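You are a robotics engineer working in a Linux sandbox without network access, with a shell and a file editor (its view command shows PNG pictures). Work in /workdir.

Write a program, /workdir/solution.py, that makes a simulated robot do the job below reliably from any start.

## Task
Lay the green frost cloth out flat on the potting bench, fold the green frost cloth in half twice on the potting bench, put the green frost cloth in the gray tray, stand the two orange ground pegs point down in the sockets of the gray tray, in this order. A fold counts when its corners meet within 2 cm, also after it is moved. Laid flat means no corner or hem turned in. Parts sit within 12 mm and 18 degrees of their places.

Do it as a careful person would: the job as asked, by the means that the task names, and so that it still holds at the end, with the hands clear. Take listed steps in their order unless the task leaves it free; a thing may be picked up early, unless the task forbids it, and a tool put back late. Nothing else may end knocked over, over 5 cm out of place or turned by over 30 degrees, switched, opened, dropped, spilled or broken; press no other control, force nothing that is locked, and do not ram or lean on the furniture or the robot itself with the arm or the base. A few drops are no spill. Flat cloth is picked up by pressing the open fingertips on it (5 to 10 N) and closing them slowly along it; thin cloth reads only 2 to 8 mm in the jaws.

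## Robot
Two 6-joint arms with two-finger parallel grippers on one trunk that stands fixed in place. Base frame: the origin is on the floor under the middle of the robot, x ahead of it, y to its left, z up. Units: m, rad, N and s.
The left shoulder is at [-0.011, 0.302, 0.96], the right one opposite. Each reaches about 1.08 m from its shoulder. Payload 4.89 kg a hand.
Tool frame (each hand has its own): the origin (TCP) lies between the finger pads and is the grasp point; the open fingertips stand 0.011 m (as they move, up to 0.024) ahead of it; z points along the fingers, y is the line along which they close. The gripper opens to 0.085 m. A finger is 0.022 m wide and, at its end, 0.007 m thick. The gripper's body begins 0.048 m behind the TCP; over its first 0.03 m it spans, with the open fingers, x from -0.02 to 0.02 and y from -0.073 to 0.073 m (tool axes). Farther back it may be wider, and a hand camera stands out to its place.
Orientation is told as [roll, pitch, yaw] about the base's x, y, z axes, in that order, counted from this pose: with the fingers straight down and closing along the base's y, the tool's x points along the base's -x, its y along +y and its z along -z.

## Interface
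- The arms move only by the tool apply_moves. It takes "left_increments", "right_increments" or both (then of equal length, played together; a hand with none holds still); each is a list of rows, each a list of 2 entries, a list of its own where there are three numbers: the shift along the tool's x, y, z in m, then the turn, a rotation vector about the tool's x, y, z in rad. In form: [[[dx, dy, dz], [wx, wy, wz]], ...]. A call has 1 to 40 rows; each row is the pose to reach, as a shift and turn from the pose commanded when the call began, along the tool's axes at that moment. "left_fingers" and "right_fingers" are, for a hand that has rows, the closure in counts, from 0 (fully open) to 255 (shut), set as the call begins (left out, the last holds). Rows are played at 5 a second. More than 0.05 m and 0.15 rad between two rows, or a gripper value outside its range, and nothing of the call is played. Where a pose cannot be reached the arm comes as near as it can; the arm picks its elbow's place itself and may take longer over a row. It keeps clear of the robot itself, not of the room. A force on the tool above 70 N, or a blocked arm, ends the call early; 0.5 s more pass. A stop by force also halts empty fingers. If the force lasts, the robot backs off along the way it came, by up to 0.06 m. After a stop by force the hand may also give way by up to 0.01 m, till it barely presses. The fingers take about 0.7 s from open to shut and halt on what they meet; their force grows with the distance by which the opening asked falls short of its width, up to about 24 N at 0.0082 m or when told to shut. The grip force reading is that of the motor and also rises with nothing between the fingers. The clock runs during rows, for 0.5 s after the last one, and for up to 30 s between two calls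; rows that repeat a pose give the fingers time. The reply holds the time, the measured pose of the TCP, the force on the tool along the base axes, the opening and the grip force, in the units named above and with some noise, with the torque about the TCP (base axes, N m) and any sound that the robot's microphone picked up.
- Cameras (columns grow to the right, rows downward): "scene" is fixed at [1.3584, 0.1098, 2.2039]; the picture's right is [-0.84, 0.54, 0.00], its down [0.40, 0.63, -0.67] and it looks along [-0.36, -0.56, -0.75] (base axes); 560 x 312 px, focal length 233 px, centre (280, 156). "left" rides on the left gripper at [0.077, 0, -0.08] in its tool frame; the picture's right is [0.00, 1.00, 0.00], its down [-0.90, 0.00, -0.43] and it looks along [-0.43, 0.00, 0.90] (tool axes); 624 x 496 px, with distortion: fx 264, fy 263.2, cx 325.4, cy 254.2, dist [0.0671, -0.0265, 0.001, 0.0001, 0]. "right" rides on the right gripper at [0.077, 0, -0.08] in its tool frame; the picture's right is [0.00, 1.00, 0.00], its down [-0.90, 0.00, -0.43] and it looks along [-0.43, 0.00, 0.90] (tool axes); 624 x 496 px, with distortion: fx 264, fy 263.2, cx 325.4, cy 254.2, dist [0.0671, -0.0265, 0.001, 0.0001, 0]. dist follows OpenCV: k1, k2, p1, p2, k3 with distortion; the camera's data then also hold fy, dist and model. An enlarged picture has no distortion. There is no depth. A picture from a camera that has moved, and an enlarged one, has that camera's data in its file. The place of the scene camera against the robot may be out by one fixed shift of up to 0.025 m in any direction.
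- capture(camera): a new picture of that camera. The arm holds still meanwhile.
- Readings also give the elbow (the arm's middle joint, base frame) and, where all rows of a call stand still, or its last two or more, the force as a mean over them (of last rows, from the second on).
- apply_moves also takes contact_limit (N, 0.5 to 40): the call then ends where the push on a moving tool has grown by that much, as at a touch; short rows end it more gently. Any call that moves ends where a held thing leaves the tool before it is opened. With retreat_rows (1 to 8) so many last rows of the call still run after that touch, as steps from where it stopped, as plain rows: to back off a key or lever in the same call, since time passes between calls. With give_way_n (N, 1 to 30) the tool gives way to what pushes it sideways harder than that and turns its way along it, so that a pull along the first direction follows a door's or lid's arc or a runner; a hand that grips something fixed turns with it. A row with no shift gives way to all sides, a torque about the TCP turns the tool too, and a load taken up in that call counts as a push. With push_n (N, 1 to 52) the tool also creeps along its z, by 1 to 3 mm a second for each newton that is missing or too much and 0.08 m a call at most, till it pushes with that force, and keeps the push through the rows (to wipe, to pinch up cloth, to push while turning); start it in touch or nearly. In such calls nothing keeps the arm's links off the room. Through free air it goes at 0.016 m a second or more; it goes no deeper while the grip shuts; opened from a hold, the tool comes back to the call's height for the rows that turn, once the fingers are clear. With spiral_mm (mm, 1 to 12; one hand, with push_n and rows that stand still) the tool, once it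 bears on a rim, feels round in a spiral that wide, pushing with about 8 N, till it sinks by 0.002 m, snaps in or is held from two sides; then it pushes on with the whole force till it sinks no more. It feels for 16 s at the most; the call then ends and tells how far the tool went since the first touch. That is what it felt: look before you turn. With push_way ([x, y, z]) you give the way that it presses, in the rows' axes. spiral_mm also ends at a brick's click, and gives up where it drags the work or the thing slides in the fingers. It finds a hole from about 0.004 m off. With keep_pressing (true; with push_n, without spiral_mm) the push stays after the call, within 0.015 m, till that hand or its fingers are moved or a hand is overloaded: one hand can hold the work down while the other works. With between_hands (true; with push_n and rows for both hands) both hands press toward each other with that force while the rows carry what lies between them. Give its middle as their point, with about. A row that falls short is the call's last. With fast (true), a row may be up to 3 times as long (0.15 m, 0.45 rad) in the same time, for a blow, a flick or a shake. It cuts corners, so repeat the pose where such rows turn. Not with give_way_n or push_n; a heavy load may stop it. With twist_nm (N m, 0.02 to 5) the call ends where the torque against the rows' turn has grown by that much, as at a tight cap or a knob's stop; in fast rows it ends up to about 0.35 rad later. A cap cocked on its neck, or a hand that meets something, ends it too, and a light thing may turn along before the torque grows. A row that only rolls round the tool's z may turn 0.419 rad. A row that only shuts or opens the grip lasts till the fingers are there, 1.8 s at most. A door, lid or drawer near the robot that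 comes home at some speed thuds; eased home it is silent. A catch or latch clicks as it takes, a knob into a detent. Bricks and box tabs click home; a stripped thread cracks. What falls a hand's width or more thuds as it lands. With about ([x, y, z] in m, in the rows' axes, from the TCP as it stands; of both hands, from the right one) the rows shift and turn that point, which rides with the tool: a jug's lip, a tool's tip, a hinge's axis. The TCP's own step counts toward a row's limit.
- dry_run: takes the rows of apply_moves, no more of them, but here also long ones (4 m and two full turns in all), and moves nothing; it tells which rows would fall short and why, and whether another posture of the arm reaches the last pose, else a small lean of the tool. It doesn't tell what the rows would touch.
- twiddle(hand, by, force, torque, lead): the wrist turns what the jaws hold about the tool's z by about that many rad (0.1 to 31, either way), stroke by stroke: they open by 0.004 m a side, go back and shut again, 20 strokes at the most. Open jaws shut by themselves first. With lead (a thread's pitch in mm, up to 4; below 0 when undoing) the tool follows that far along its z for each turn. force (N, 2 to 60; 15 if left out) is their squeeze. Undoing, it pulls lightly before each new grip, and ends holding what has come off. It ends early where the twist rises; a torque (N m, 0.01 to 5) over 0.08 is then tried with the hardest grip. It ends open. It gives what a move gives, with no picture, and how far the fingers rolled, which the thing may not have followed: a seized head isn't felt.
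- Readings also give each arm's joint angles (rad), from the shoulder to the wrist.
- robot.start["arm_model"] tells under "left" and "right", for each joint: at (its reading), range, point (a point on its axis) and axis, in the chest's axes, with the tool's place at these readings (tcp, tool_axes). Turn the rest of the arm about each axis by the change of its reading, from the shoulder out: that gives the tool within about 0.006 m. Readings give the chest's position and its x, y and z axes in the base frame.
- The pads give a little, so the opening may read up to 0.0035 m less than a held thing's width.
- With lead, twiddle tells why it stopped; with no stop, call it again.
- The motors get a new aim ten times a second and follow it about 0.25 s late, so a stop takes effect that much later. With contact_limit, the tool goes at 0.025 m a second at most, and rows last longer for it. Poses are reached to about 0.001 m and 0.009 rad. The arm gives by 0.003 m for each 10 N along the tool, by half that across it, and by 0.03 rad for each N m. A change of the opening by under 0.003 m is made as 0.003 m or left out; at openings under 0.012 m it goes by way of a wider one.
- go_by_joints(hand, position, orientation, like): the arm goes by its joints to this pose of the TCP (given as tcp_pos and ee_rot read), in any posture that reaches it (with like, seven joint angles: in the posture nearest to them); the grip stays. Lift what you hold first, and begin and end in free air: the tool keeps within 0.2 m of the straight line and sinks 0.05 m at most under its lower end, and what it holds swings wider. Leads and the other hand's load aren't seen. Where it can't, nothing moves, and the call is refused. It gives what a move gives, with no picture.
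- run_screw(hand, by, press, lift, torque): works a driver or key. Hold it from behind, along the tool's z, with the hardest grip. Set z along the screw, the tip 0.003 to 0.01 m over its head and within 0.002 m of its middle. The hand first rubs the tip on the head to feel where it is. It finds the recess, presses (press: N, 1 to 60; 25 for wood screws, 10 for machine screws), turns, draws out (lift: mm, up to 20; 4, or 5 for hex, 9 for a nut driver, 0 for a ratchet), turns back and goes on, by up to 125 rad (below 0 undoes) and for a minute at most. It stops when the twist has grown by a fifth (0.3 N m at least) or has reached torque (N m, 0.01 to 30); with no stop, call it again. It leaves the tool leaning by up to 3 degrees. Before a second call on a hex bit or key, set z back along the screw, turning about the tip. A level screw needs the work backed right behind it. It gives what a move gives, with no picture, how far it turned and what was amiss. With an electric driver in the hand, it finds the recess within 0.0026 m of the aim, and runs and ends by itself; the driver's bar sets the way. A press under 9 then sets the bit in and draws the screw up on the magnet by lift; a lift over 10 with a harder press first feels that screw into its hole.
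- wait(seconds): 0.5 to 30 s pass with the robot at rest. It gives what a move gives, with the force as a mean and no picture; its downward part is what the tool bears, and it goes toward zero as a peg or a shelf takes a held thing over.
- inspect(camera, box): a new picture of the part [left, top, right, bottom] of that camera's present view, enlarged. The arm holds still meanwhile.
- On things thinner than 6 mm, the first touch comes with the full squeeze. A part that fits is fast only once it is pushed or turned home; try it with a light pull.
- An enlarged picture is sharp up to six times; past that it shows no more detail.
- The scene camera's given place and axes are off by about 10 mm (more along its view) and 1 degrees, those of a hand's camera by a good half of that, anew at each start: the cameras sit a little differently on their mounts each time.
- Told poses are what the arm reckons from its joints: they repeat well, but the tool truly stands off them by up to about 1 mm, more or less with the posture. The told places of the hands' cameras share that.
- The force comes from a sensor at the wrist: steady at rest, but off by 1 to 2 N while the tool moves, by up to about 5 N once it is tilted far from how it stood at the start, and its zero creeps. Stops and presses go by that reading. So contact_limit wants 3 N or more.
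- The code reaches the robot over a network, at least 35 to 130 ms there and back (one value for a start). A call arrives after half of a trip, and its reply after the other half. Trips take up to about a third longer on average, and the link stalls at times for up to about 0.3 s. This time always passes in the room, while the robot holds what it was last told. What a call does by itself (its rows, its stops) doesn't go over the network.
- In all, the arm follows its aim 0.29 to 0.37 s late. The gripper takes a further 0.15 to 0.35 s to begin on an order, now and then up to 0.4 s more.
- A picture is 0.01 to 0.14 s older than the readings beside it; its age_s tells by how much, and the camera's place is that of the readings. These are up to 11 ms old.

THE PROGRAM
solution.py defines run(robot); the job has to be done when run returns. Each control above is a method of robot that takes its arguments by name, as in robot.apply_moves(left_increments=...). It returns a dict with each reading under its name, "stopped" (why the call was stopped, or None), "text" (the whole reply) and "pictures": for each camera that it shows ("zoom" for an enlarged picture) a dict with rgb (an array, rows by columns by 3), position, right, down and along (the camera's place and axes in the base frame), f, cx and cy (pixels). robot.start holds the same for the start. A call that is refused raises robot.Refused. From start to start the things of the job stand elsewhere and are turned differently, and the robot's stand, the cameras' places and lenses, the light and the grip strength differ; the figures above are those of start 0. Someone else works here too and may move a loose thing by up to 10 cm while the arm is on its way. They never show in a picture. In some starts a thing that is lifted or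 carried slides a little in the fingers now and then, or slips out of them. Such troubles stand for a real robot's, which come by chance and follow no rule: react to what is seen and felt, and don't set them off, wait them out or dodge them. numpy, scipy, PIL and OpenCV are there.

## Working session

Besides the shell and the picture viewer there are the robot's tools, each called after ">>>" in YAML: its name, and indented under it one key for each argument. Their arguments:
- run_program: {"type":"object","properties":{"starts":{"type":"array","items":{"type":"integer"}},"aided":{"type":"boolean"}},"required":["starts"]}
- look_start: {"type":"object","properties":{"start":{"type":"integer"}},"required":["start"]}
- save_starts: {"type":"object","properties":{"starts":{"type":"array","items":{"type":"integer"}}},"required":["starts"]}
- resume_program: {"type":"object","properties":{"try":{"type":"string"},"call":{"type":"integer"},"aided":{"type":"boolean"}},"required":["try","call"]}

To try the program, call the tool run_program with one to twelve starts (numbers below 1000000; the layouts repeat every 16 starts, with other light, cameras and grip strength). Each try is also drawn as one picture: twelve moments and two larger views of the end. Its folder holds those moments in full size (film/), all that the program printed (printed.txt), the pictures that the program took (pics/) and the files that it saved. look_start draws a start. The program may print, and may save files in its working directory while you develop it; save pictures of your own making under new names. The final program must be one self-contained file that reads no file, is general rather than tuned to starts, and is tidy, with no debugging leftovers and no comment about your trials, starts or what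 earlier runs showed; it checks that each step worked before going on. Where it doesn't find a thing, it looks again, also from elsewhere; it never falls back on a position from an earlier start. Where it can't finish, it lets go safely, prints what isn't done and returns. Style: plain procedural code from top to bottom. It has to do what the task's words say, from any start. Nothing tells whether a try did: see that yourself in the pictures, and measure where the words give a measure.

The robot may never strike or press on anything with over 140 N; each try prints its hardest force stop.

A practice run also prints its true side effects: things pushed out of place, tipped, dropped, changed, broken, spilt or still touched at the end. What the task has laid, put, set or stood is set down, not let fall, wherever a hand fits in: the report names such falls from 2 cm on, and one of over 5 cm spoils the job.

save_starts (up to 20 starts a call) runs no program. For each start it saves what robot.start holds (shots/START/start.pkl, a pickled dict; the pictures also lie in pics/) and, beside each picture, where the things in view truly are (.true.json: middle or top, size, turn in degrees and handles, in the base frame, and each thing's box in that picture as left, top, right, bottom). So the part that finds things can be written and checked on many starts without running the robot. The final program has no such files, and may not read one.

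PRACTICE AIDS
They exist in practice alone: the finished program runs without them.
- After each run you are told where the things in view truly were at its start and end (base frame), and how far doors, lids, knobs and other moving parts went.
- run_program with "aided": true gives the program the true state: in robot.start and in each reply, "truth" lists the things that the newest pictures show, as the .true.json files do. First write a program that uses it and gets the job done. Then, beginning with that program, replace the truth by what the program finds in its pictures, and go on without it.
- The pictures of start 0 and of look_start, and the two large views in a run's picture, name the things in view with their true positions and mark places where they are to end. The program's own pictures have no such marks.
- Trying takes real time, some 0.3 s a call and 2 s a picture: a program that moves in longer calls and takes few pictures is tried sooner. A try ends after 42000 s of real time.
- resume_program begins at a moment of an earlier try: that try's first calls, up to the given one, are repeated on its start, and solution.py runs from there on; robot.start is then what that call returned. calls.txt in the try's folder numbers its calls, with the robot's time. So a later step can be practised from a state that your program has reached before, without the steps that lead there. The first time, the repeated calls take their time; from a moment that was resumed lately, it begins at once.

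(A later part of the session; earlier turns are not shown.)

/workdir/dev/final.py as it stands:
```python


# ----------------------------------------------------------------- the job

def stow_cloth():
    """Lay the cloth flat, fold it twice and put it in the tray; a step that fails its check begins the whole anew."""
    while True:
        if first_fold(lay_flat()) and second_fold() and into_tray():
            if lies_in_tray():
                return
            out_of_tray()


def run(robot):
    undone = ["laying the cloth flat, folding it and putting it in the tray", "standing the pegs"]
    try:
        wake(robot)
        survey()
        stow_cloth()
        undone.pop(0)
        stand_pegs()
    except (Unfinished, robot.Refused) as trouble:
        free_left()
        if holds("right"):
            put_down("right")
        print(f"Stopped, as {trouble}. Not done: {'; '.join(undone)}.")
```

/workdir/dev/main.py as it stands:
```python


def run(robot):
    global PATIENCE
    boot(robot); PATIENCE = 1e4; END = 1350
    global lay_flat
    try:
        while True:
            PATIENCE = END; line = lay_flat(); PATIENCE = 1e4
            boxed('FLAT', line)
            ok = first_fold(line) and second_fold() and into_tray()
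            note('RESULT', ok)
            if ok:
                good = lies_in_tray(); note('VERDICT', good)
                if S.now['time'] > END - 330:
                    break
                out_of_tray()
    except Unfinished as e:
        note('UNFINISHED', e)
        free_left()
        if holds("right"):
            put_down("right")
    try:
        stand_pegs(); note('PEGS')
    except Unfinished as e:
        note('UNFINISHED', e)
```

```bash
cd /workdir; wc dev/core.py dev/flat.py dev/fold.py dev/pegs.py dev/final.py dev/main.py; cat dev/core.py
```

```text
  673  4040 31613 dev/core.py
  432  2700 20877 dev/flat.py
  285  1854 13953 dev/fold.py
  195  1227  9722 dev/pegs.py
   26    82   808 dev/final.py
   26    70   743 dev/main.py
 1637  9973 77716 total
from collections import defaultdict
from types import SimpleNamespace

import cv2
import numpy as np
from scipy.ndimage import gaussian_filter1d, maximum_filter1d
from scipy.optimize import least_squares
from scipy.spatial.distance import cdist
from scipy.spatial.transform import Rotation

HANDS = ("left", "right")
DOWN = np.diag([-1.0, 1.0, -1.0])
SHORT, LONG = 0.374, 0.453
EDGE, FAR, SIDE = -0.264, 0.138, -0.195
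RIGHTWARD, DRAG = np.array([0.0, -1.0]), np.array([0.914, -0.407])
PLUMB = np.pi / 2
TIP, SWIFT = 0.024, 0.1
SLANT = 0.9
BOTTLE = np.array([(0.056, -0.78, height) for height in (0.05, 0.1, 0.15, 0.2)])
RIM = 0.063
SOCKET = (-0.157, 0.06)
FINGERS_ROW = 318
PATIENCE = 3600
APART = {"left": 0.25, "right": 0.55}
S = SimpleNamespace(slant=0.0)


class Unfinished(Exception):
    """A step could not be done."""


# ---------------------------------------------------------------- geometry

def unit(v):
    return np.asarray(v, float) / np.linalg.norm(v)


def heading(v):
    return np.arctan2(v[1], v[0])


def along(angle):
    return np.array([np.cos(angle), np.sin(angle)])


def wrap(angle):
    return (angle + np.pi) % (2 * np.pi) - np.pi


def cross(a, b):
    return a[..., 0] * b[..., 1] - a[..., 1] * b[..., 0]


def to_bench(point):
    return S.axes.T @ (np.asarray(point) - S.origin)


def set_frame(origin, yaw):
    """Work in the frame with this origin and yaw from now on."""
    S.origin, S.axes = np.array(origin, float), Rotation.from_euler("z", yaw).as_matrix()
    S.shoulder = {h: to_bench(np.add(S.robot.start["chest position"], S.robot.start["arm_model"][h]["point"][0]))
                  for h in HANDS}
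    S.aim = {}
    for hand in HANDS:
        take_bearings(hand, 0.0)


def take_bearings(hand, yaw_near):
    """Make the pose that a hand has the one that it is meant to have."""
    place, axes = tool(hand)
    roll, pitch, yaw = Rotation.from_matrix(axes @ DOWN).as_euler("xyz")
    S.aim[hand] = np.array([*place, yaw_near + wrap(yaw - yaw_near), -pitch, roll])


def tool(hand):
    axes = Rotation.from_euler("xyz", S.now[hand + "_ee_rot"]).as_matrix() @ DOWN
    return to_bench(S.now[hand + "_tcp_pos"]), S.axes.T @ axes


def attitude(yaw=0.0, tilt=0.0, roll=0.0):
    return Rotation.from_euler("xyz", [roll, -tilt, yaw]).as_matrix() @ DOWN


def leaning(yaw, tilt, roll, swing):
    """An attitude's angles after the wrist has swung toward a level direction by as much as that is long."""
    axes = Rotation.from_rotvec([-swing[1], swing[0], 0]).as_matrix() @ attitude(yaw, tilt, roll)
    roll, pitch, turned = Rotation.from_matrix(axes @ DOWN).as_euler("xyz")
    return yaw + wrap(turned - yaw), -pitch, roll


def arm_span(hand, place, axes):
    """How far upper arm and forearm must stretch for a tool pose, and the arm's bearing."""
    wrist = place - 0.242 * axes[:, 2] - S.shoulder[hand]
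    offset = -0.134 if hand == "left" else 0.134
    bearing = heading(wrist) - np.arcsin(np.clip(offset / np.hypot(*wrist[:2]), -1, 1))
    side = np.array([*along(bearing + np.pi / 2), 0])
    return np.linalg.norm(wrist - offset * side - 0.1 * unit(np.cross(axes[:, 2], side))), bearing


def bearing_to(hand, spot):
    return arm_span(hand, np.array([*spot[:2], 0.0]), DOWN)[1]


def skeleton(hand, place, axes):
    """Points along the middle of an arm's links for a tool pose."""
    span, bearing = arm_span(hand, place, axes)
    side = np.array([*along(bearing + np.pi / 2), 0])
    base, offset, centre = S.shoulder[hand], (-0.134 if hand == "left" else 0.134) * side, place - 0.242 * axes[:, 2]
    wrist = centre - 0.1 * unit(np.cross(axes[:, 2], side))
    way, run = unit(wrist - offset - base), min(0.425, (span ** 2 + 0.425 ** 2 - 0.392 ** 2) / (2 * span))
    elbow = base + run * way + np.sqrt(0.425 ** 2 - run ** 2) * np.cross(way, side)
    joints = [base, base + offset, elbow + offset, elbow, wrist - offset, wrist, centre, place + axes @ [0.03, 0, -0.07]]
    return np.concatenate([np.linspace(a, b, 10) for a, b in zip(joints, joints[1:])])


def strain(hand, place, axes):
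    """By how much a tool pose is too far out, too near the arm's base or too near the bottle, and where to lean."""
    links, (span, bearing) = skeleton(hand, place, axes), arm_span(hand, place, axes)
    outward = np.array([*along(bearing), (place - links[0])[2]])
    cramped = max(0.18 - cdist(links[60:], links[:20]).min(), 0.2 - np.hypot(*(links[60] - links[0])[:2]), 0.161 - span)
    return max((span - 0.805, outward), (cramped, (links[0] - place) * [1, 1, 0]),
               (0.105 - cdist(links[30:], BOTTLE).min(), np.array([0, -1, 0])), key=lambda pair: pair[0])


def reaching(hand, pose, most=1.6):
    """The tool's place and axes for a pose, leaning about the fingertips as far as the arm demands."""
    axes, options = attitude(*pose[3:]), []
    tips = pose[:3] + TIP * axes[:, 2]
    for _ in np.arange(0, most, 0.03):
        place = tips - TIP * axes[:, 2]
        excess, way = strain(hand, place, axes)
        options.append((excess, place, axes))
        if excess < 0:
            break
        axes = Rotation.from_rotvec(0.03 * unit(np.cross(axes[:, 2], way))).as_matrix() @ axes
    return min(options, key=lambda option: option[0])[1:]


def clearance(poses):
    """The least distance between the two arms' links, with the hands at these poses or else where they are."""
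    return cdist(*(skeleton(h, *reaching(h, np.array(poses.get(h, S.aim[h]), float))) for h in HANDS)).min()


def within_reach(hand, pose):
    """Whether a hand can take a pose just as it is given."""
    return strain(hand, np.array(pose[:3]), attitude(*pose[3:]))[0] < 0 and abs(pose[3] - bearing_to(hand, pose)) < 2.8


def farthest(hand, y, z, lean):
    """How far over the bench a hand gets along a line, leaning by no more than so much."""
    for x in np.arange(0.2, EDGE, -0.01):
        if strain(hand, *reaching(hand, np.array([x, y, z + TIP, 0, 0, 0]), lean))[0] < 0:
            break
    return x


# ------------------------------------------------------------------ motion

def act(name, **args):
    reply = getattr(S.robot, name)(**args)
    if "left_tcp_pos" in reply:
        S.now = reply
    return reply


def between(hand, start, end, share):
    """A pose part of the way from one to another, passing wide of the arm's base."""
    pose, base = start + share * (end - start), S.shoulder[hand][:2]
    radius = max(np.linalg.norm(pose[:2] - base), min(0.3, *(np.linalg.norm(p[:2] - base) for p in (start, end))))
    return np.array([*(base + radius * unit(pose[:2] - base)), *pose[2:]])


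def move(step=0.045, fingers=None, settle=0, limit=None, returning=False, **ways):
    """Lead hands through poses (x, y, z, yaw, tilt, roll); what is None or left out stays.

    A limit, in newtons, ends the way at a touch. True if the hands arrived undisturbed.
    """
    pace, origin = max(1.0, step / 0.045), {h: [tuple(S.aim[h])] for h in ways}
    rows = {h: [tool(h)] for h in ways}
    for leg in zip(*ways.values()):
        ends = {h: np.array([old if new is None else new for old, new in zip(S.aim[h], [*pose] + [None] * 6)])
                for h, pose in zip(ways, leg)}
        count = max(max(np.linalg.norm((ends[h] - S.aim[h])[:3]) / step,
                        np.linalg.norm((ends[h] - S.aim[h])[3:]) / (0.13 * pace)) for h in ways)
        for share in [*np.linspace(0, 1, int(count) + 2)[1:], 1.0][:None if pace > 1 and count > 0.1 else -1]:
            poses = {h: reaching(h, between(h, S.aim[h], ends[h], share)) for h in ways}
            gaps = {h: (place - rows[h][-1][0], Rotation.from_matrix(rows[h][-1][1].T @ axes).as_rotvec())
                    for h, (place, axes) in poses.items()}
            parts = 1 + int(max(max(np.linalg.norm(shift) / 0.048, np.linalg.norm(turn) / 0.14)
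                                for shift, turn in gaps.values()) / pace)
            for hand, (shift, turn) in gaps.items():
                for _ in range(parts):
                    place, axes = rows[hand][-1]
                    rows[hand].append((place + shift / parts, axes @ Rotation.from_rotvec(turn / parts).as_matrix()))
        S.aim.update(ends)
    rows = {h: way + way[-1:] * settle for h, way in rows.items()}
    for first in range(0, len(next(iter(rows.values()))) - 1, 39):
        args = {"fast": True} if pace > 1 else {"contact_limit": limit} if limit else {}
        for hand, way in rows.items():
            place, axes = way[first]
            args[hand + "_increments"] = [[(axes.T @ (p - place)).tolist(),
                                           Rotation.from_matrix(axes.T @ a).as_rotvec().tolist()]
                                          for p, a in way[first + 1:first + 40]]
            if fingers is not None:
                args[hand + "_fingers"] = fingers
        reply = act("apply_moves", **args)
        if reply["stopped"] or max(np.linalg.norm(tool(h)[0] - rows[h][:first + 40][-1][0]) for h in ways) > 0.012:
            for hand in ways:
                take_bearings(hand, S.aim[hand][3])
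            if "other arm" in reply["text"] and not returning:
                move(returning=True, **origin)
            return False
    return True


def can_go(hand, *poses):
    """Whether the robot says that a hand gets through these poses just as they are given."""
    place, axes = tool(hand)
    rows = [[(axes.T @ (pose[:3] - place)).tolist(), Rotation.from_matrix(axes.T @ attitude(*pose[3:])).as_rotvec().tolist()]
            for pose in np.array(poses)]
    return "short" not in S.robot.dry_run(**{hand + "_increments": rows})["text"]


def radius(hand):
    """How far a hand is from its arm's base. Near its base an arm is stiff."""
    return np.linalg.norm(S.aim[hand][:2] - S.shoulder[hand][:2])


def touch(hand, pose):
    """Go toward a pose till the hand meets something, the slower the stiffer the arm is; True if it did."""
    return not move(**{hand: [pose]}, step=np.interp(radius(hand), (0.3, 0.55), (0.002, 0.006)), limit=4)


def rise(hand, heights, **options):
    """Go straight up by these heights, counted from the commanded pose."""
    up = tool(hand)[1][2]
    act("apply_moves", **{hand + "_increments": [[(up * h).tolist(), [0, 0, 0]] for h in heights]}, **options)
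    take_bearings(hand, S.aim[hand][3])


def load_on(hand):
    return S.now[hand + "_force"][2]


def press(hand, zero, load=0.0):
    """Lower or raise a hand that touches something, bit by bit, till its load is a few newtons over a zero."""
    for _ in range(7):
        if 2.5 < load < 14:
            break
        rise(hand, [np.sign(load - 8) * np.interp(radius(hand), (0.3, 0.6), (0.0005, 0.002))])
        load = load_on(hand) - zero; D.f.append('p%.0f' % load)
    take_bearings(hand, S.aim[hand][3])


def other(hand):
    return HANDS[hand == "left"]


def parked(hand):
    """A pose for an idle hand, out of the other's way."""
    x, y = S.shoulder[hand][:2]
    spot = (max(x + 0.15, -0.45), min(y + 0.42, 0.67)) if hand == "left" else (max(x + 0.32, -0.25), -0.8)
    return (*spot, 0.36, 0.0, 0.0, 0.0)


def lift(hand, height):
    """The waypoint straight above a hand that is at least so high."""
    return None, None, max(S.aim[hand][2], height)


def park(hand):
    if np.linalg.norm(S.aim[hand] - parked(hand)) > 0.01:
        move(**{hand: [lift(hand, 0.2), parked(hand)]}, step=SWIFT, fingers=0)


def grip(hands, fingers, rows=2):
    args = {}
    for hand in hands:
        args[hand + "_increments"] = [[[0, 0, 0], [0, 0, 0]]] * rows
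        args[hand + "_fingers"] = fingers
    act("apply_moves", **args)


def counts(opening):
    return int(round(255 * (1 - opening / 0.0853)))


# ------------------------------------------------------------------ seeing

def camera(picture, fix):
    """Place and axes of the camera in the working frame, with its mount's error taken out."""
    axes = S.axes.T @ np.array([picture["right"], picture["down"], picture["along"]]).T
    return to_bench(picture["position"]) + axes @ fix[:3], axes @ Rotation.from_rotvec(fix[3:]).as_matrix()


def project(picture, fix, points):
    place, axes = camera(picture, fix)
    seen = (points - place) @ axes
    x, y = (np.clip(seen[..., i] / np.maximum(seen[..., 2], 1e-3), -1.5, 1.5) for i in (0, 1))
    k1, k2, p1, p2, k3 = picture.get("dist", np.zeros(5))
    r = x * x + y * y
    radial = 1 + k1 * r + k2 * r ** 2 + k3 * r ** 3
    x, y = x * radial + 2 * p1 * x * y + p2 * (r + 2 * x * x), y * radial + p1 * (r + 2 * y * y) + 2 * p2 * x * y
    return np.stack([picture["cx"] + picture["f"] * x, picture["cy"] + picture.get("fy", picture["f"]) * y], -1)


def top_view(picture, fix, middle, half, height, cell):
    """The picture drawn onto a level square (columns along x, rows along y), and which cells it shows."""
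    ticks = np.arange(-half, half, cell)
    x, y = np.meshgrid(middle[0] + ticks, middle[1] + ticks)
    pixels = project(picture, fix, np.dstack([x, y, np.full_like(x, height)])).astype(np.float32)
    rgb = cv2.remap(np.ascontiguousarray(picture["rgb"]), pixels, None, cv2.INTER_CUBIC)
    shown = (pixels > 1).all(-1) & (pixels < np.array(picture["rgb"].shape[1::-1]) - 2).all(-1)
    return SimpleNamespace(rgb=rgb, shown=shown, pixels=pixels, corner=np.array(middle[:2]) - half, cell=cell, x=x, y=y)


def logs_of(view):
    return np.log(cv2.GaussianBlur(view.rgb.astype(np.float32), (0, 0), 1.0) + 6).transpose(2, 0, 1)


def green_of(view):
    """Cells that are greener than the bench round them, in light or shade."""
    red, green, blue = logs_of(view)
    tint = green - (red + blue) / 2
    ground = np.median(np.append(tint[view.shown & (tint < 0.12)], 0.02))
    mask = ((tint > ground + 0.075) & (green > red - 0.05) & view.shown).astype(np.uint8)
    return cv2.morphologyEx(cv2.medianBlur(mask, 3), cv2.MORPH_CLOSE, np.ones((3, 3)))


def outline_of(view, mask):
    """The largest patch's border, counterclockwise, a point every millimetre; None without one."""
    borders = cv2.findContours(mask, cv2.RETR_EXTERNAL, cv2.CHAIN_APPROX_NONE)[0]
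    border = max(borders, key=cv2.contourArea, default=None)
    if border is None or cv2.contourArea(border) * view.cell ** 2 < 0.0004:
        return None
    line = gaussian_filter1d(border[:, 0] * view.cell + view.corner, 1.0, axis=0, mode="wrap")
    line = line if cross(line, np.roll(line, -1, 0)).sum() > 0 else line[::-1]
    length = np.concatenate([[0], np.cumsum(np.linalg.norm(np.diff(line, axis=0), axis=1))])
    return np.stack([np.interp(np.arange(0, length[-1], 0.001), length, line[:, i]) for i in (0, 1)], 1)


def straight_run(line):
    """How many millimetres of a line run straight from its start."""
    for length in range(10, min(len(line) // 2, 600), 5):
        if np.abs(cross(line[:length] - line[0], unit(line[length] - line[0]))).max() > 0.0012 + 0.000025 * length:
< truncated lines 353-388 >
...0.0009):
            cells = np.stack([view.x[labels == label], view.y[labels == label]], 1)
            middle = cells.mean(0)
            way = np.linalg.svd(cells - middle, full_matrices=False)[2][0]
            run, side = (cells - middle) @ way, cross(way, cells - middle)
            place = middle + way * (run.max() + run.min()) / 2
            if (0.088 < np.ptp(run) < 0.115 and 0.02 < np.ptp(side) < 0.042
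                    and all(np.linalg.norm(place - peg.place) > 0.02 for peg in found)):
                found.append(SimpleNamespace(place=place, way=way * np.sign(run.max() + run.min())))
    return found


def shade_of(view):
    """A function that gives the view's brightness, on a logarithmic scale, at places."""
    shade = np.log(cv2.cvtColor(view.rgb, cv2.COLOR_RGB2GRAY).astype(np.float32) + 10)
    shade = cv2.GaussianBlur(shade, (0, 0), 0.0006 / view.cell)
    return lambda points: cv2.remap(shade, ((points - view.corner) / view.cell).astype(np.float32), None,
                                    cv2.INTER_LINEAR, borderMode=cv2.BORDER_REPLICATE)


def rings_in(view):
    """Places that look like a socket's mouth in a view drawn at its height, with their merits, the best first."""
    at, grid = shade_of(view), np.dstack([view.x, view.y])
    rings = sum(np.tanh((at(grid + 0.012 * way) - at(grid + 0.0085 * way)) / 0.2)
                for way in along(np.arange(16) * np.pi / 8).T) / 16 * view.shown
    rings = cv2.GaussianBlur(rings.astype(np.float32), (0, 0), 0.0007 / view.cell)
    peaks = (rings == cv2.dilate(rings, np.ones((15, 15)))) & (rings > 0.35)
    return sorted(zip(grid[peaks], rings[peaks]), key=lambda ring: -ring[1])[:25]


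def tray_in(view):
    """The tray's middle, yaw and sockets in a view drawn at the height of its rim; None if it does not show."""
    at, rings, best = shade_of(view), rings_in(view), (0.9, None)
    for left, left_merit in rings:
        for right, right_merit in rings:
            if abs(np.linalg.norm(left - right) - 2 * SOCKET[1]) < 0.006:
                across = unit(left - right)
                ahead = np.array([across[1], -across[0]])
                middle = (left + right) / 2 - SOCKET[0] * ahead
                walls = middle + np.array([np.outer(np.linspace(-0.13, 0.0, 30), ahead) + side * 0.122 * across
                                           for side in (1, -1)])
                rim = np.tanh(np.ptp([at(walls + shift * across) for shift in np.linspace(-0.004, 0.004, 7)], axis=0) / 0.3)
                merit = min(left_merit, right_merit) + rim.mean(1).min()
                if merit > best[0]:
                    best = merit, SimpleNamespace(middle=middle, yaw=heading(ahead), sockets=[left, right], merit=merit)
    return best[1]


def landmarks(picture):
    """Distinct spots on the bench in a picture: their rays in the camera's axes, looks and bearings."""
    place, axes = camera(picture, np.zeros(6))
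    view = top_view(picture, np.zeros(6), place, 1.3 * place[2], 0.0, place[2] / 300)
    usable = (cv2.erode(view.shown.astype(np.uint8), np.ones((9, 9))) > 0) & (view.pixels[..., 1] < FINGERS_ROW)
    usable &= (view.x > EDGE) & (view.x < 0.2) & (view.y > -0.75)
    keys, looks = cv2.SIFT_create(2000, contrastThreshold=0.006).detectAndCompute(
        cv2.cvtColor(view.rgb, cv2.COLOR_RGB2GRAY), usable.astype(np.uint8))
    spots = np.array([[*((np.array(k.pt) - 0.25) * view.cell + view.corner), 0] for k in keys]).reshape(-1, 3)
    return SimpleNamespace(spots=spots, rays=(spots - place) @ axes, looks=looks, angles=np.radians([k.angle for k in keys]))


def mount_error(pictures):
    """The camera's shift and turn on its mount that make the pictures agree."""
    marks, pairs = [landmarks(p) for p in pictures], []
    for i, a in enumerate(marks):
        for j, b in enumerate(marks[:i]):
            if min(len(a.spots), len(b.spots)) > 1:
                same = np.array([(m.queryIdx, m.trainIdx) for m, n in cv2.BFMatcher().knnMatch(a.looks, b.looks, k=2)
                                 if m.distance < 0.8 * n.distance], int).reshape(-1, 2).T
                same = same[:, (np.linalg.norm(a.spots[same[0]] - b.spots[same[1]], axis=1) < 0.04)
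                            & (np.cos(a.angles[same[0]] - b.angles[same[1]]) > 0.9)]
                pairs.append(((i, a.rays[same[0]]), (j, b.rays[same[1]])))

    def misses(fix):
        cameras, gaps = [camera(p, fix) for p in pictures], [0.05 * fix]
        for pair in pairs:
            ends = []
            for index, rays in pair:
                place, rays = cameras[index][0], rays @ cameras[index][1].T
                ends.append(place[:2] - rays[:, :2] * place[2] / rays[:, 2:])
            gaps.append((ends[0] - ends[1]).ravel())
        return np.concatenate(gaps)

    fix = np.zeros(6)
    for scale in (0.01, 0.003, 0.001, 0.0005):
        fix = least_squares(misses, fix, loss="cauchy", f_scale=scale, x_scale=0.01).x
    return fix


def snap(hand):
    return act("capture", camera=hand)["pictures"][hand]


def lens_now(hand):
    """The data of a hand's camera as it stands."""
    place, axes = tool(hand)
    return dict(S.lens[hand], position=S.origin + S.axes @ (place + axes @ S.mount[hand][0]),
                **dict(zip(("right", "down", "along"), (S.axes @ axes @ S.mount[hand][1]).T)))


def enlarged(hand, middle, half, height, lowest=FINGERS_ROW):
    """A sharp picture of a level square, from where the hand stands."""
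    lens = lens_now(hand)
    pixels = project(lens, S.fix[hand], np.array([[middle[0] + a, middle[1] + b, height]
                                                  for a in (-half, 0, half) for b in (-half, 0, half)]))
    low, high = np.maximum(pixels.min(0), 0), np.minimum(pixels.max(0), [lens["rgb"].shape[1], lowest])
    return act("inspect", camera=hand, box=[int(v) for v in (*low, *high)])["pictures"]["zoom"]


def zoom(hand, middle, half, height=0.002, cell=0.001, lowest=FINGERS_ROW):
    return top_view(enlarged(hand, middle, half, height, lowest), S.fix[hand], middle, half, height, cell)


def eye_pose(hand, eye, *angles):
    """The pose that puts the hand's camera at a place."""
    return (*(np.array(eye) - attitude(*angles) @ S.mount[hand][0]), *angles, *[0] * (3 - len(angles)))


# ------------------------------------------------------------------ survey

def wake(robot):
    S.robot, S.now = robot, robot.start
    set_frame((0, 0, 0.8), 0.0)
    S.lens = {h: robot.start["pictures"][h] for h in HANDS}
    S.fix = {h: np.zeros(6) for h in HANDS}
    S.mount = {}
    for hand in HANDS:
        (place, axes), (eye, eye_axes) = tool(hand), camera(S.lens[hand], S.fix[hand])
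        S.mount[hand] = axes.T @ (eye - place), axes.T @ eye_axes


def find_kit():
    """Take the bench's frame roughly from the two pegs, seen from high above."""
    for ahead, aside, yaw in ((0.5, 0.0, 0.0), (0.6, 0.15, 0.3), (0.42, -0.15, -0.3), (0.65, -0.1, 0.0)):
        move(left=[(ahead, aside + 0.25, 0.47, yaw)], right=[(ahead, aside - 0.3, 0.47, yaw)], fingers=0, settle=1)
        for hand in HANDS:
            pegs = pegs_in(top_view(snap(hand), S.fix[hand], (0.6, 0.0), 0.8, 0.022, 0.002))
            for a in pegs:
                for b in pegs:
                    gap = b.place - a.place
                    if 0.1 < np.linalg.norm(gap) < 0.18 and a.way @ b.way < -0.9 and cross(a.place, gap) > 0:
                        yaw = heading(gap) - np.pi / 2
                        set_frame((*((a.place + b.place) / 2 + 0.227 * along(yaw)), S.origin[2]), yaw)
                        return
    raise Unfinished("the pegs and the tray were not found")


def survey():
    """Measure the bench's height and edge, the cameras' mounts and the tray, whose middle becomes the frame's origin."""
    find_kit()
    move(left=[(-0.21, 0.2, 0.3, 0.0), (None, None, 0.055)], right=[(-0.05, -0.45, 0.4, 0.0), ()], fingers=255)
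    if not touch("left", (None, None, -0.02)):
        raise Unfinished("the bench was not felt")
    S.origin[2] += tool("left")[0][2] - TIP
    S.aim["left"][2] = TIP
    move(left=[(None, None, 0.25)])
    eyes = {"left": (-0.2, 0.06, 0.32), "right": (-0.1, -0.45, 0.32)}
    pictures = {h: [] for h in HANDS}
    for angles in ((1.0, -0.2, 0.0), (0.0, -0.2, 0.4), (0.0, -0.2, -0.4), (-0.9, -0.2, 0.0), (0.0, 0.1, 0.0)):
        move(**{h: [eye_pose(h, eyes[h], *angles)] for h in HANDS}, fingers=0, settle=2)
        for hand in HANDS:
            pictures[hand].append(snap(hand))
    for hand in HANDS:
        S.fix[hand] = mount_error(pictures[hand])
        note('fix', hand, (S.fix[hand] * 1000).round(1))
    tray = find_tray()
    set_frame(S.origin + S.axes @ [*tray.middle, 0], heading(S.axes[:, 0]) + tray.yaw)
    S.tray, S.brink = SimpleNamespace(middle=np.zeros(2), yaw=0.0), feel_edge()


def feel_edge():
    """Where the bench's front face is, by a touch with the side of the shut fingertips."""
    park("right")
    move(left=[lift("left", 0.15), (EDGE - 0.035, SIDE - 0.04, 0.1, 0.0, 0.0, 0.0), (None, None, TIP - 0.012)], fingers=255)
    if not touch("left", (EDGE + 0.02,)):
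        raise Unfinished("the bench's edge was not felt")
    brink = tips_of("left")[0] + 0.011
    note('brink', round(brink, 4), S.now['left_force'])
    move(left=[(brink - 0.02,), lift("left", 0.15)])
    return brink


def find_tray():
    for x, y, z, yaw in ((-0.2, 0.0, 0.32, 0.0), (-0.17, 0.06, 0.36, 0.4), (-0.25, -0.05, 0.42, -0.3)):
        move(left=[eye_pose("left", (x, y, z), yaw, 0.0)], fingers=0, settle=1)
        tray = tray_in(zoom("left", (-0.1, 0.0), 0.2, RIM, 0.0007))
        if tray:
            return tray
    raise Unfinished("the tray was not found")


# ------------------------------------------------------------------- cloth

def look_over(hand, eye, near, far):
    """Bring a hand's camera to a place, or as far toward it as the arm gets, with a stretch of the bench in view."""
    for x in np.arange(eye[0], -0.5, -0.02):
        pose = eye_pose(hand, (x, *eye[1:]), 0.0, np.arctan2(np.array([near, far]) - x, eye[2]).mean() - 0.18)
        if within_reach(hand, pose):
            break
    move(**{hand: [lift(hand, 0.15), pose]}, step=SWIFT, fingers=0, settle=1)


def overview():
    """The cloth's outline, seen by the right hand from above the free part of the bench."""
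    for y, height, half in ((-0.45, 0.52, 0.36), (-0.35, 0.6, 0.5), (-0.55, 0.58, 0.5)):
        look_over("right", (max(-0.12, S.shoulder["right"][0] + 0.45), y, height), -0.3, 0.22)
        view = zoom("right", (-0.04, y - 0.02), half)
        line = outline_of(view, green_of(view) * ((view.x < -0.01) | (view.y > -0.725)) * (view.x < 0.25))
        shown('over', view, line)
        if line is not None and len(line) > 100:
            return line
    raise Unfinished("the cloth was not found")


def roomy(spot, yaw, tilt, level):
    """Whether the hand and its camera stay clear of the bench, the kit and the things beyond the free part."""
    tips, axes = np.array([*spot, level]), attitude(yaw, tilt)
    x, y, z = tips + axes @ [0.1, 0, -0.104]
    body = tips + np.array([(a, b, -c) for a in (-0.03, 0.03) for b in (-0.06, 0.06) for c in (0.075, 0.1, 0.13)]) @ axes.T
    in_tray = (np.abs(body) < (0.15, 0.13, RIM + 0.008)).all(1).any() and not level
    return z > (0.1 if y > -0.16 else 0.06) and not (in_tray or x > -0.04 and y < -0.7 or x > 0.15 and y > -0.25)


def pinch_attitude(hand, spots, closing, yaw_near=None, level=0.0):
    """Yaw and tilt, with level fingertips, that reach some spots and close as nearly as may be along a direction."""
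    bearing, options = bearing_to(hand, spots[0]), []
    for half_turn in (0, np.pi):
        for skew in np.arange(-8, 9) / 10:
            yaw = bearing + wrap(heading(closing) - np.pi / 2 + half_turn + skew - bearing)
            for tilt in np.arange(-8, 4) / 10:
                cost = 2 * abs(skew) + abs(tilt) + 0.15 * abs(yaw - (bearing if yaw_near is None else yaw_near))
                options.append((cost, yaw, tilt))
    for _, yaw, tilt in sorted(options):
        if (roomy(spots[0], yaw, tilt, level)
                and all(within_reach(hand, tips_at(spot, z, yaw, tilt)) for spot in spots for z in (0.0, 0.03))
                and all(clearance({hand: tips_at(spots[0], z, yaw, tilt)}) > 0.175 for z in (0.0, 0.1))):
            return yaw, tilt
    return None


def tips_at(spot, height, yaw, tilt, roll=0.0):
    """The pose that has the shut fingertips at a height over a spot."""
    return (*(np.array([*spot, height]) - TIP * attitude(yaw, tilt, roll)[:, 2]), yaw, tilt, roll)


def tips_of(hand):
    place, axes = tool(hand)
    return place + TIP * axes[:, 2]


def holds(hand):
    return 0.0008 < S.now[hand + "_opening"] < 0.02


def ahead_at(opening):
    """How far the fingertips stand ahead of the TCP."""
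    return TIP - 0.057 + np.sqrt(0.057 ** 2 - (opening / 2 - 0.0063) ** 2)


def standing(spot, height, opening, yaw, tilt, roll):
    """The pose that has the point between the fingertips over a spot and their lowest edge at a height."""
    axes = attitude(yaw, tilt, roll)
    drop = 0.011 * abs(axes[2, 0]) + (opening / 2 + 0.007) * abs(axes[2, 1])
    return (*(np.array([*spot, height + drop]) - ahead_at(opening) * axes[:, 2]), yaw, tilt, roll)


def hold_at(hand, place, inward, depth, yaw_near=None, level=0.0):
    """How a hand may pinch the cloth so far inward of a place; None if it cannot."""
    stance = pinch_attitude(hand, [place + share * depth * inward for share in (0.45, 1.0)], inward, yaw_near, level)
    return stance and SimpleNamespace(spot=place[:2] + depth * inward, depth=depth, yaw=stance[0], tilt=stance[1],
                                      side=np.sign(along(stance[0] + np.pi / 2) @ inward))


def pinch(hand, hold, roll=0.07, level=0.0):
    """Press the open fingertips on the cloth, close them along it and lift a little; tells the opening.

    The roll lowers the outer finger, for an edge. A stiff arm closes the fingers bit by bit and eases off.
    """
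    stance, wide = (hold.yaw, hold.tilt, roll * hold.side), min(2 * hold.depth + 0.01, 0.062) if roll else 0.045
    way = [lift(hand, level + 0.1)] + [tips_at(hold.spot, level + z, *stance) for z in (0.08, 0.015)]
    move(**{hand: way}, fingers=counts(wide), settle=1)
    zero = load_on(hand); D.f = []
    touch(hand, tips_at(hold.spot, -0.015, *stance))
    press(hand, zero)
    if wide > 0.055 or radius(hand) < 0.58:
        for opening in (0.7 * wide + 0.003, 0.4 * wide + 0.008, 0.02, 0.016, 0.0125):
            grip([hand], counts(opening), rows=1)
            load = load_on(hand) - zero; D.f.append(round(load))
            if load > 9:
                rise(hand, [min(0.00013 * (load - 4), 0.004)])
        rise(hand, [0.001])
    rise(hand, [0, 0.008, 0.016], **{hand + "_fingers": 255})
    note('   pinch', hand, hold.depth, S.now[hand + "_opening"], near(hand), *D.f)
    return S.now[hand + "_opening"]
```

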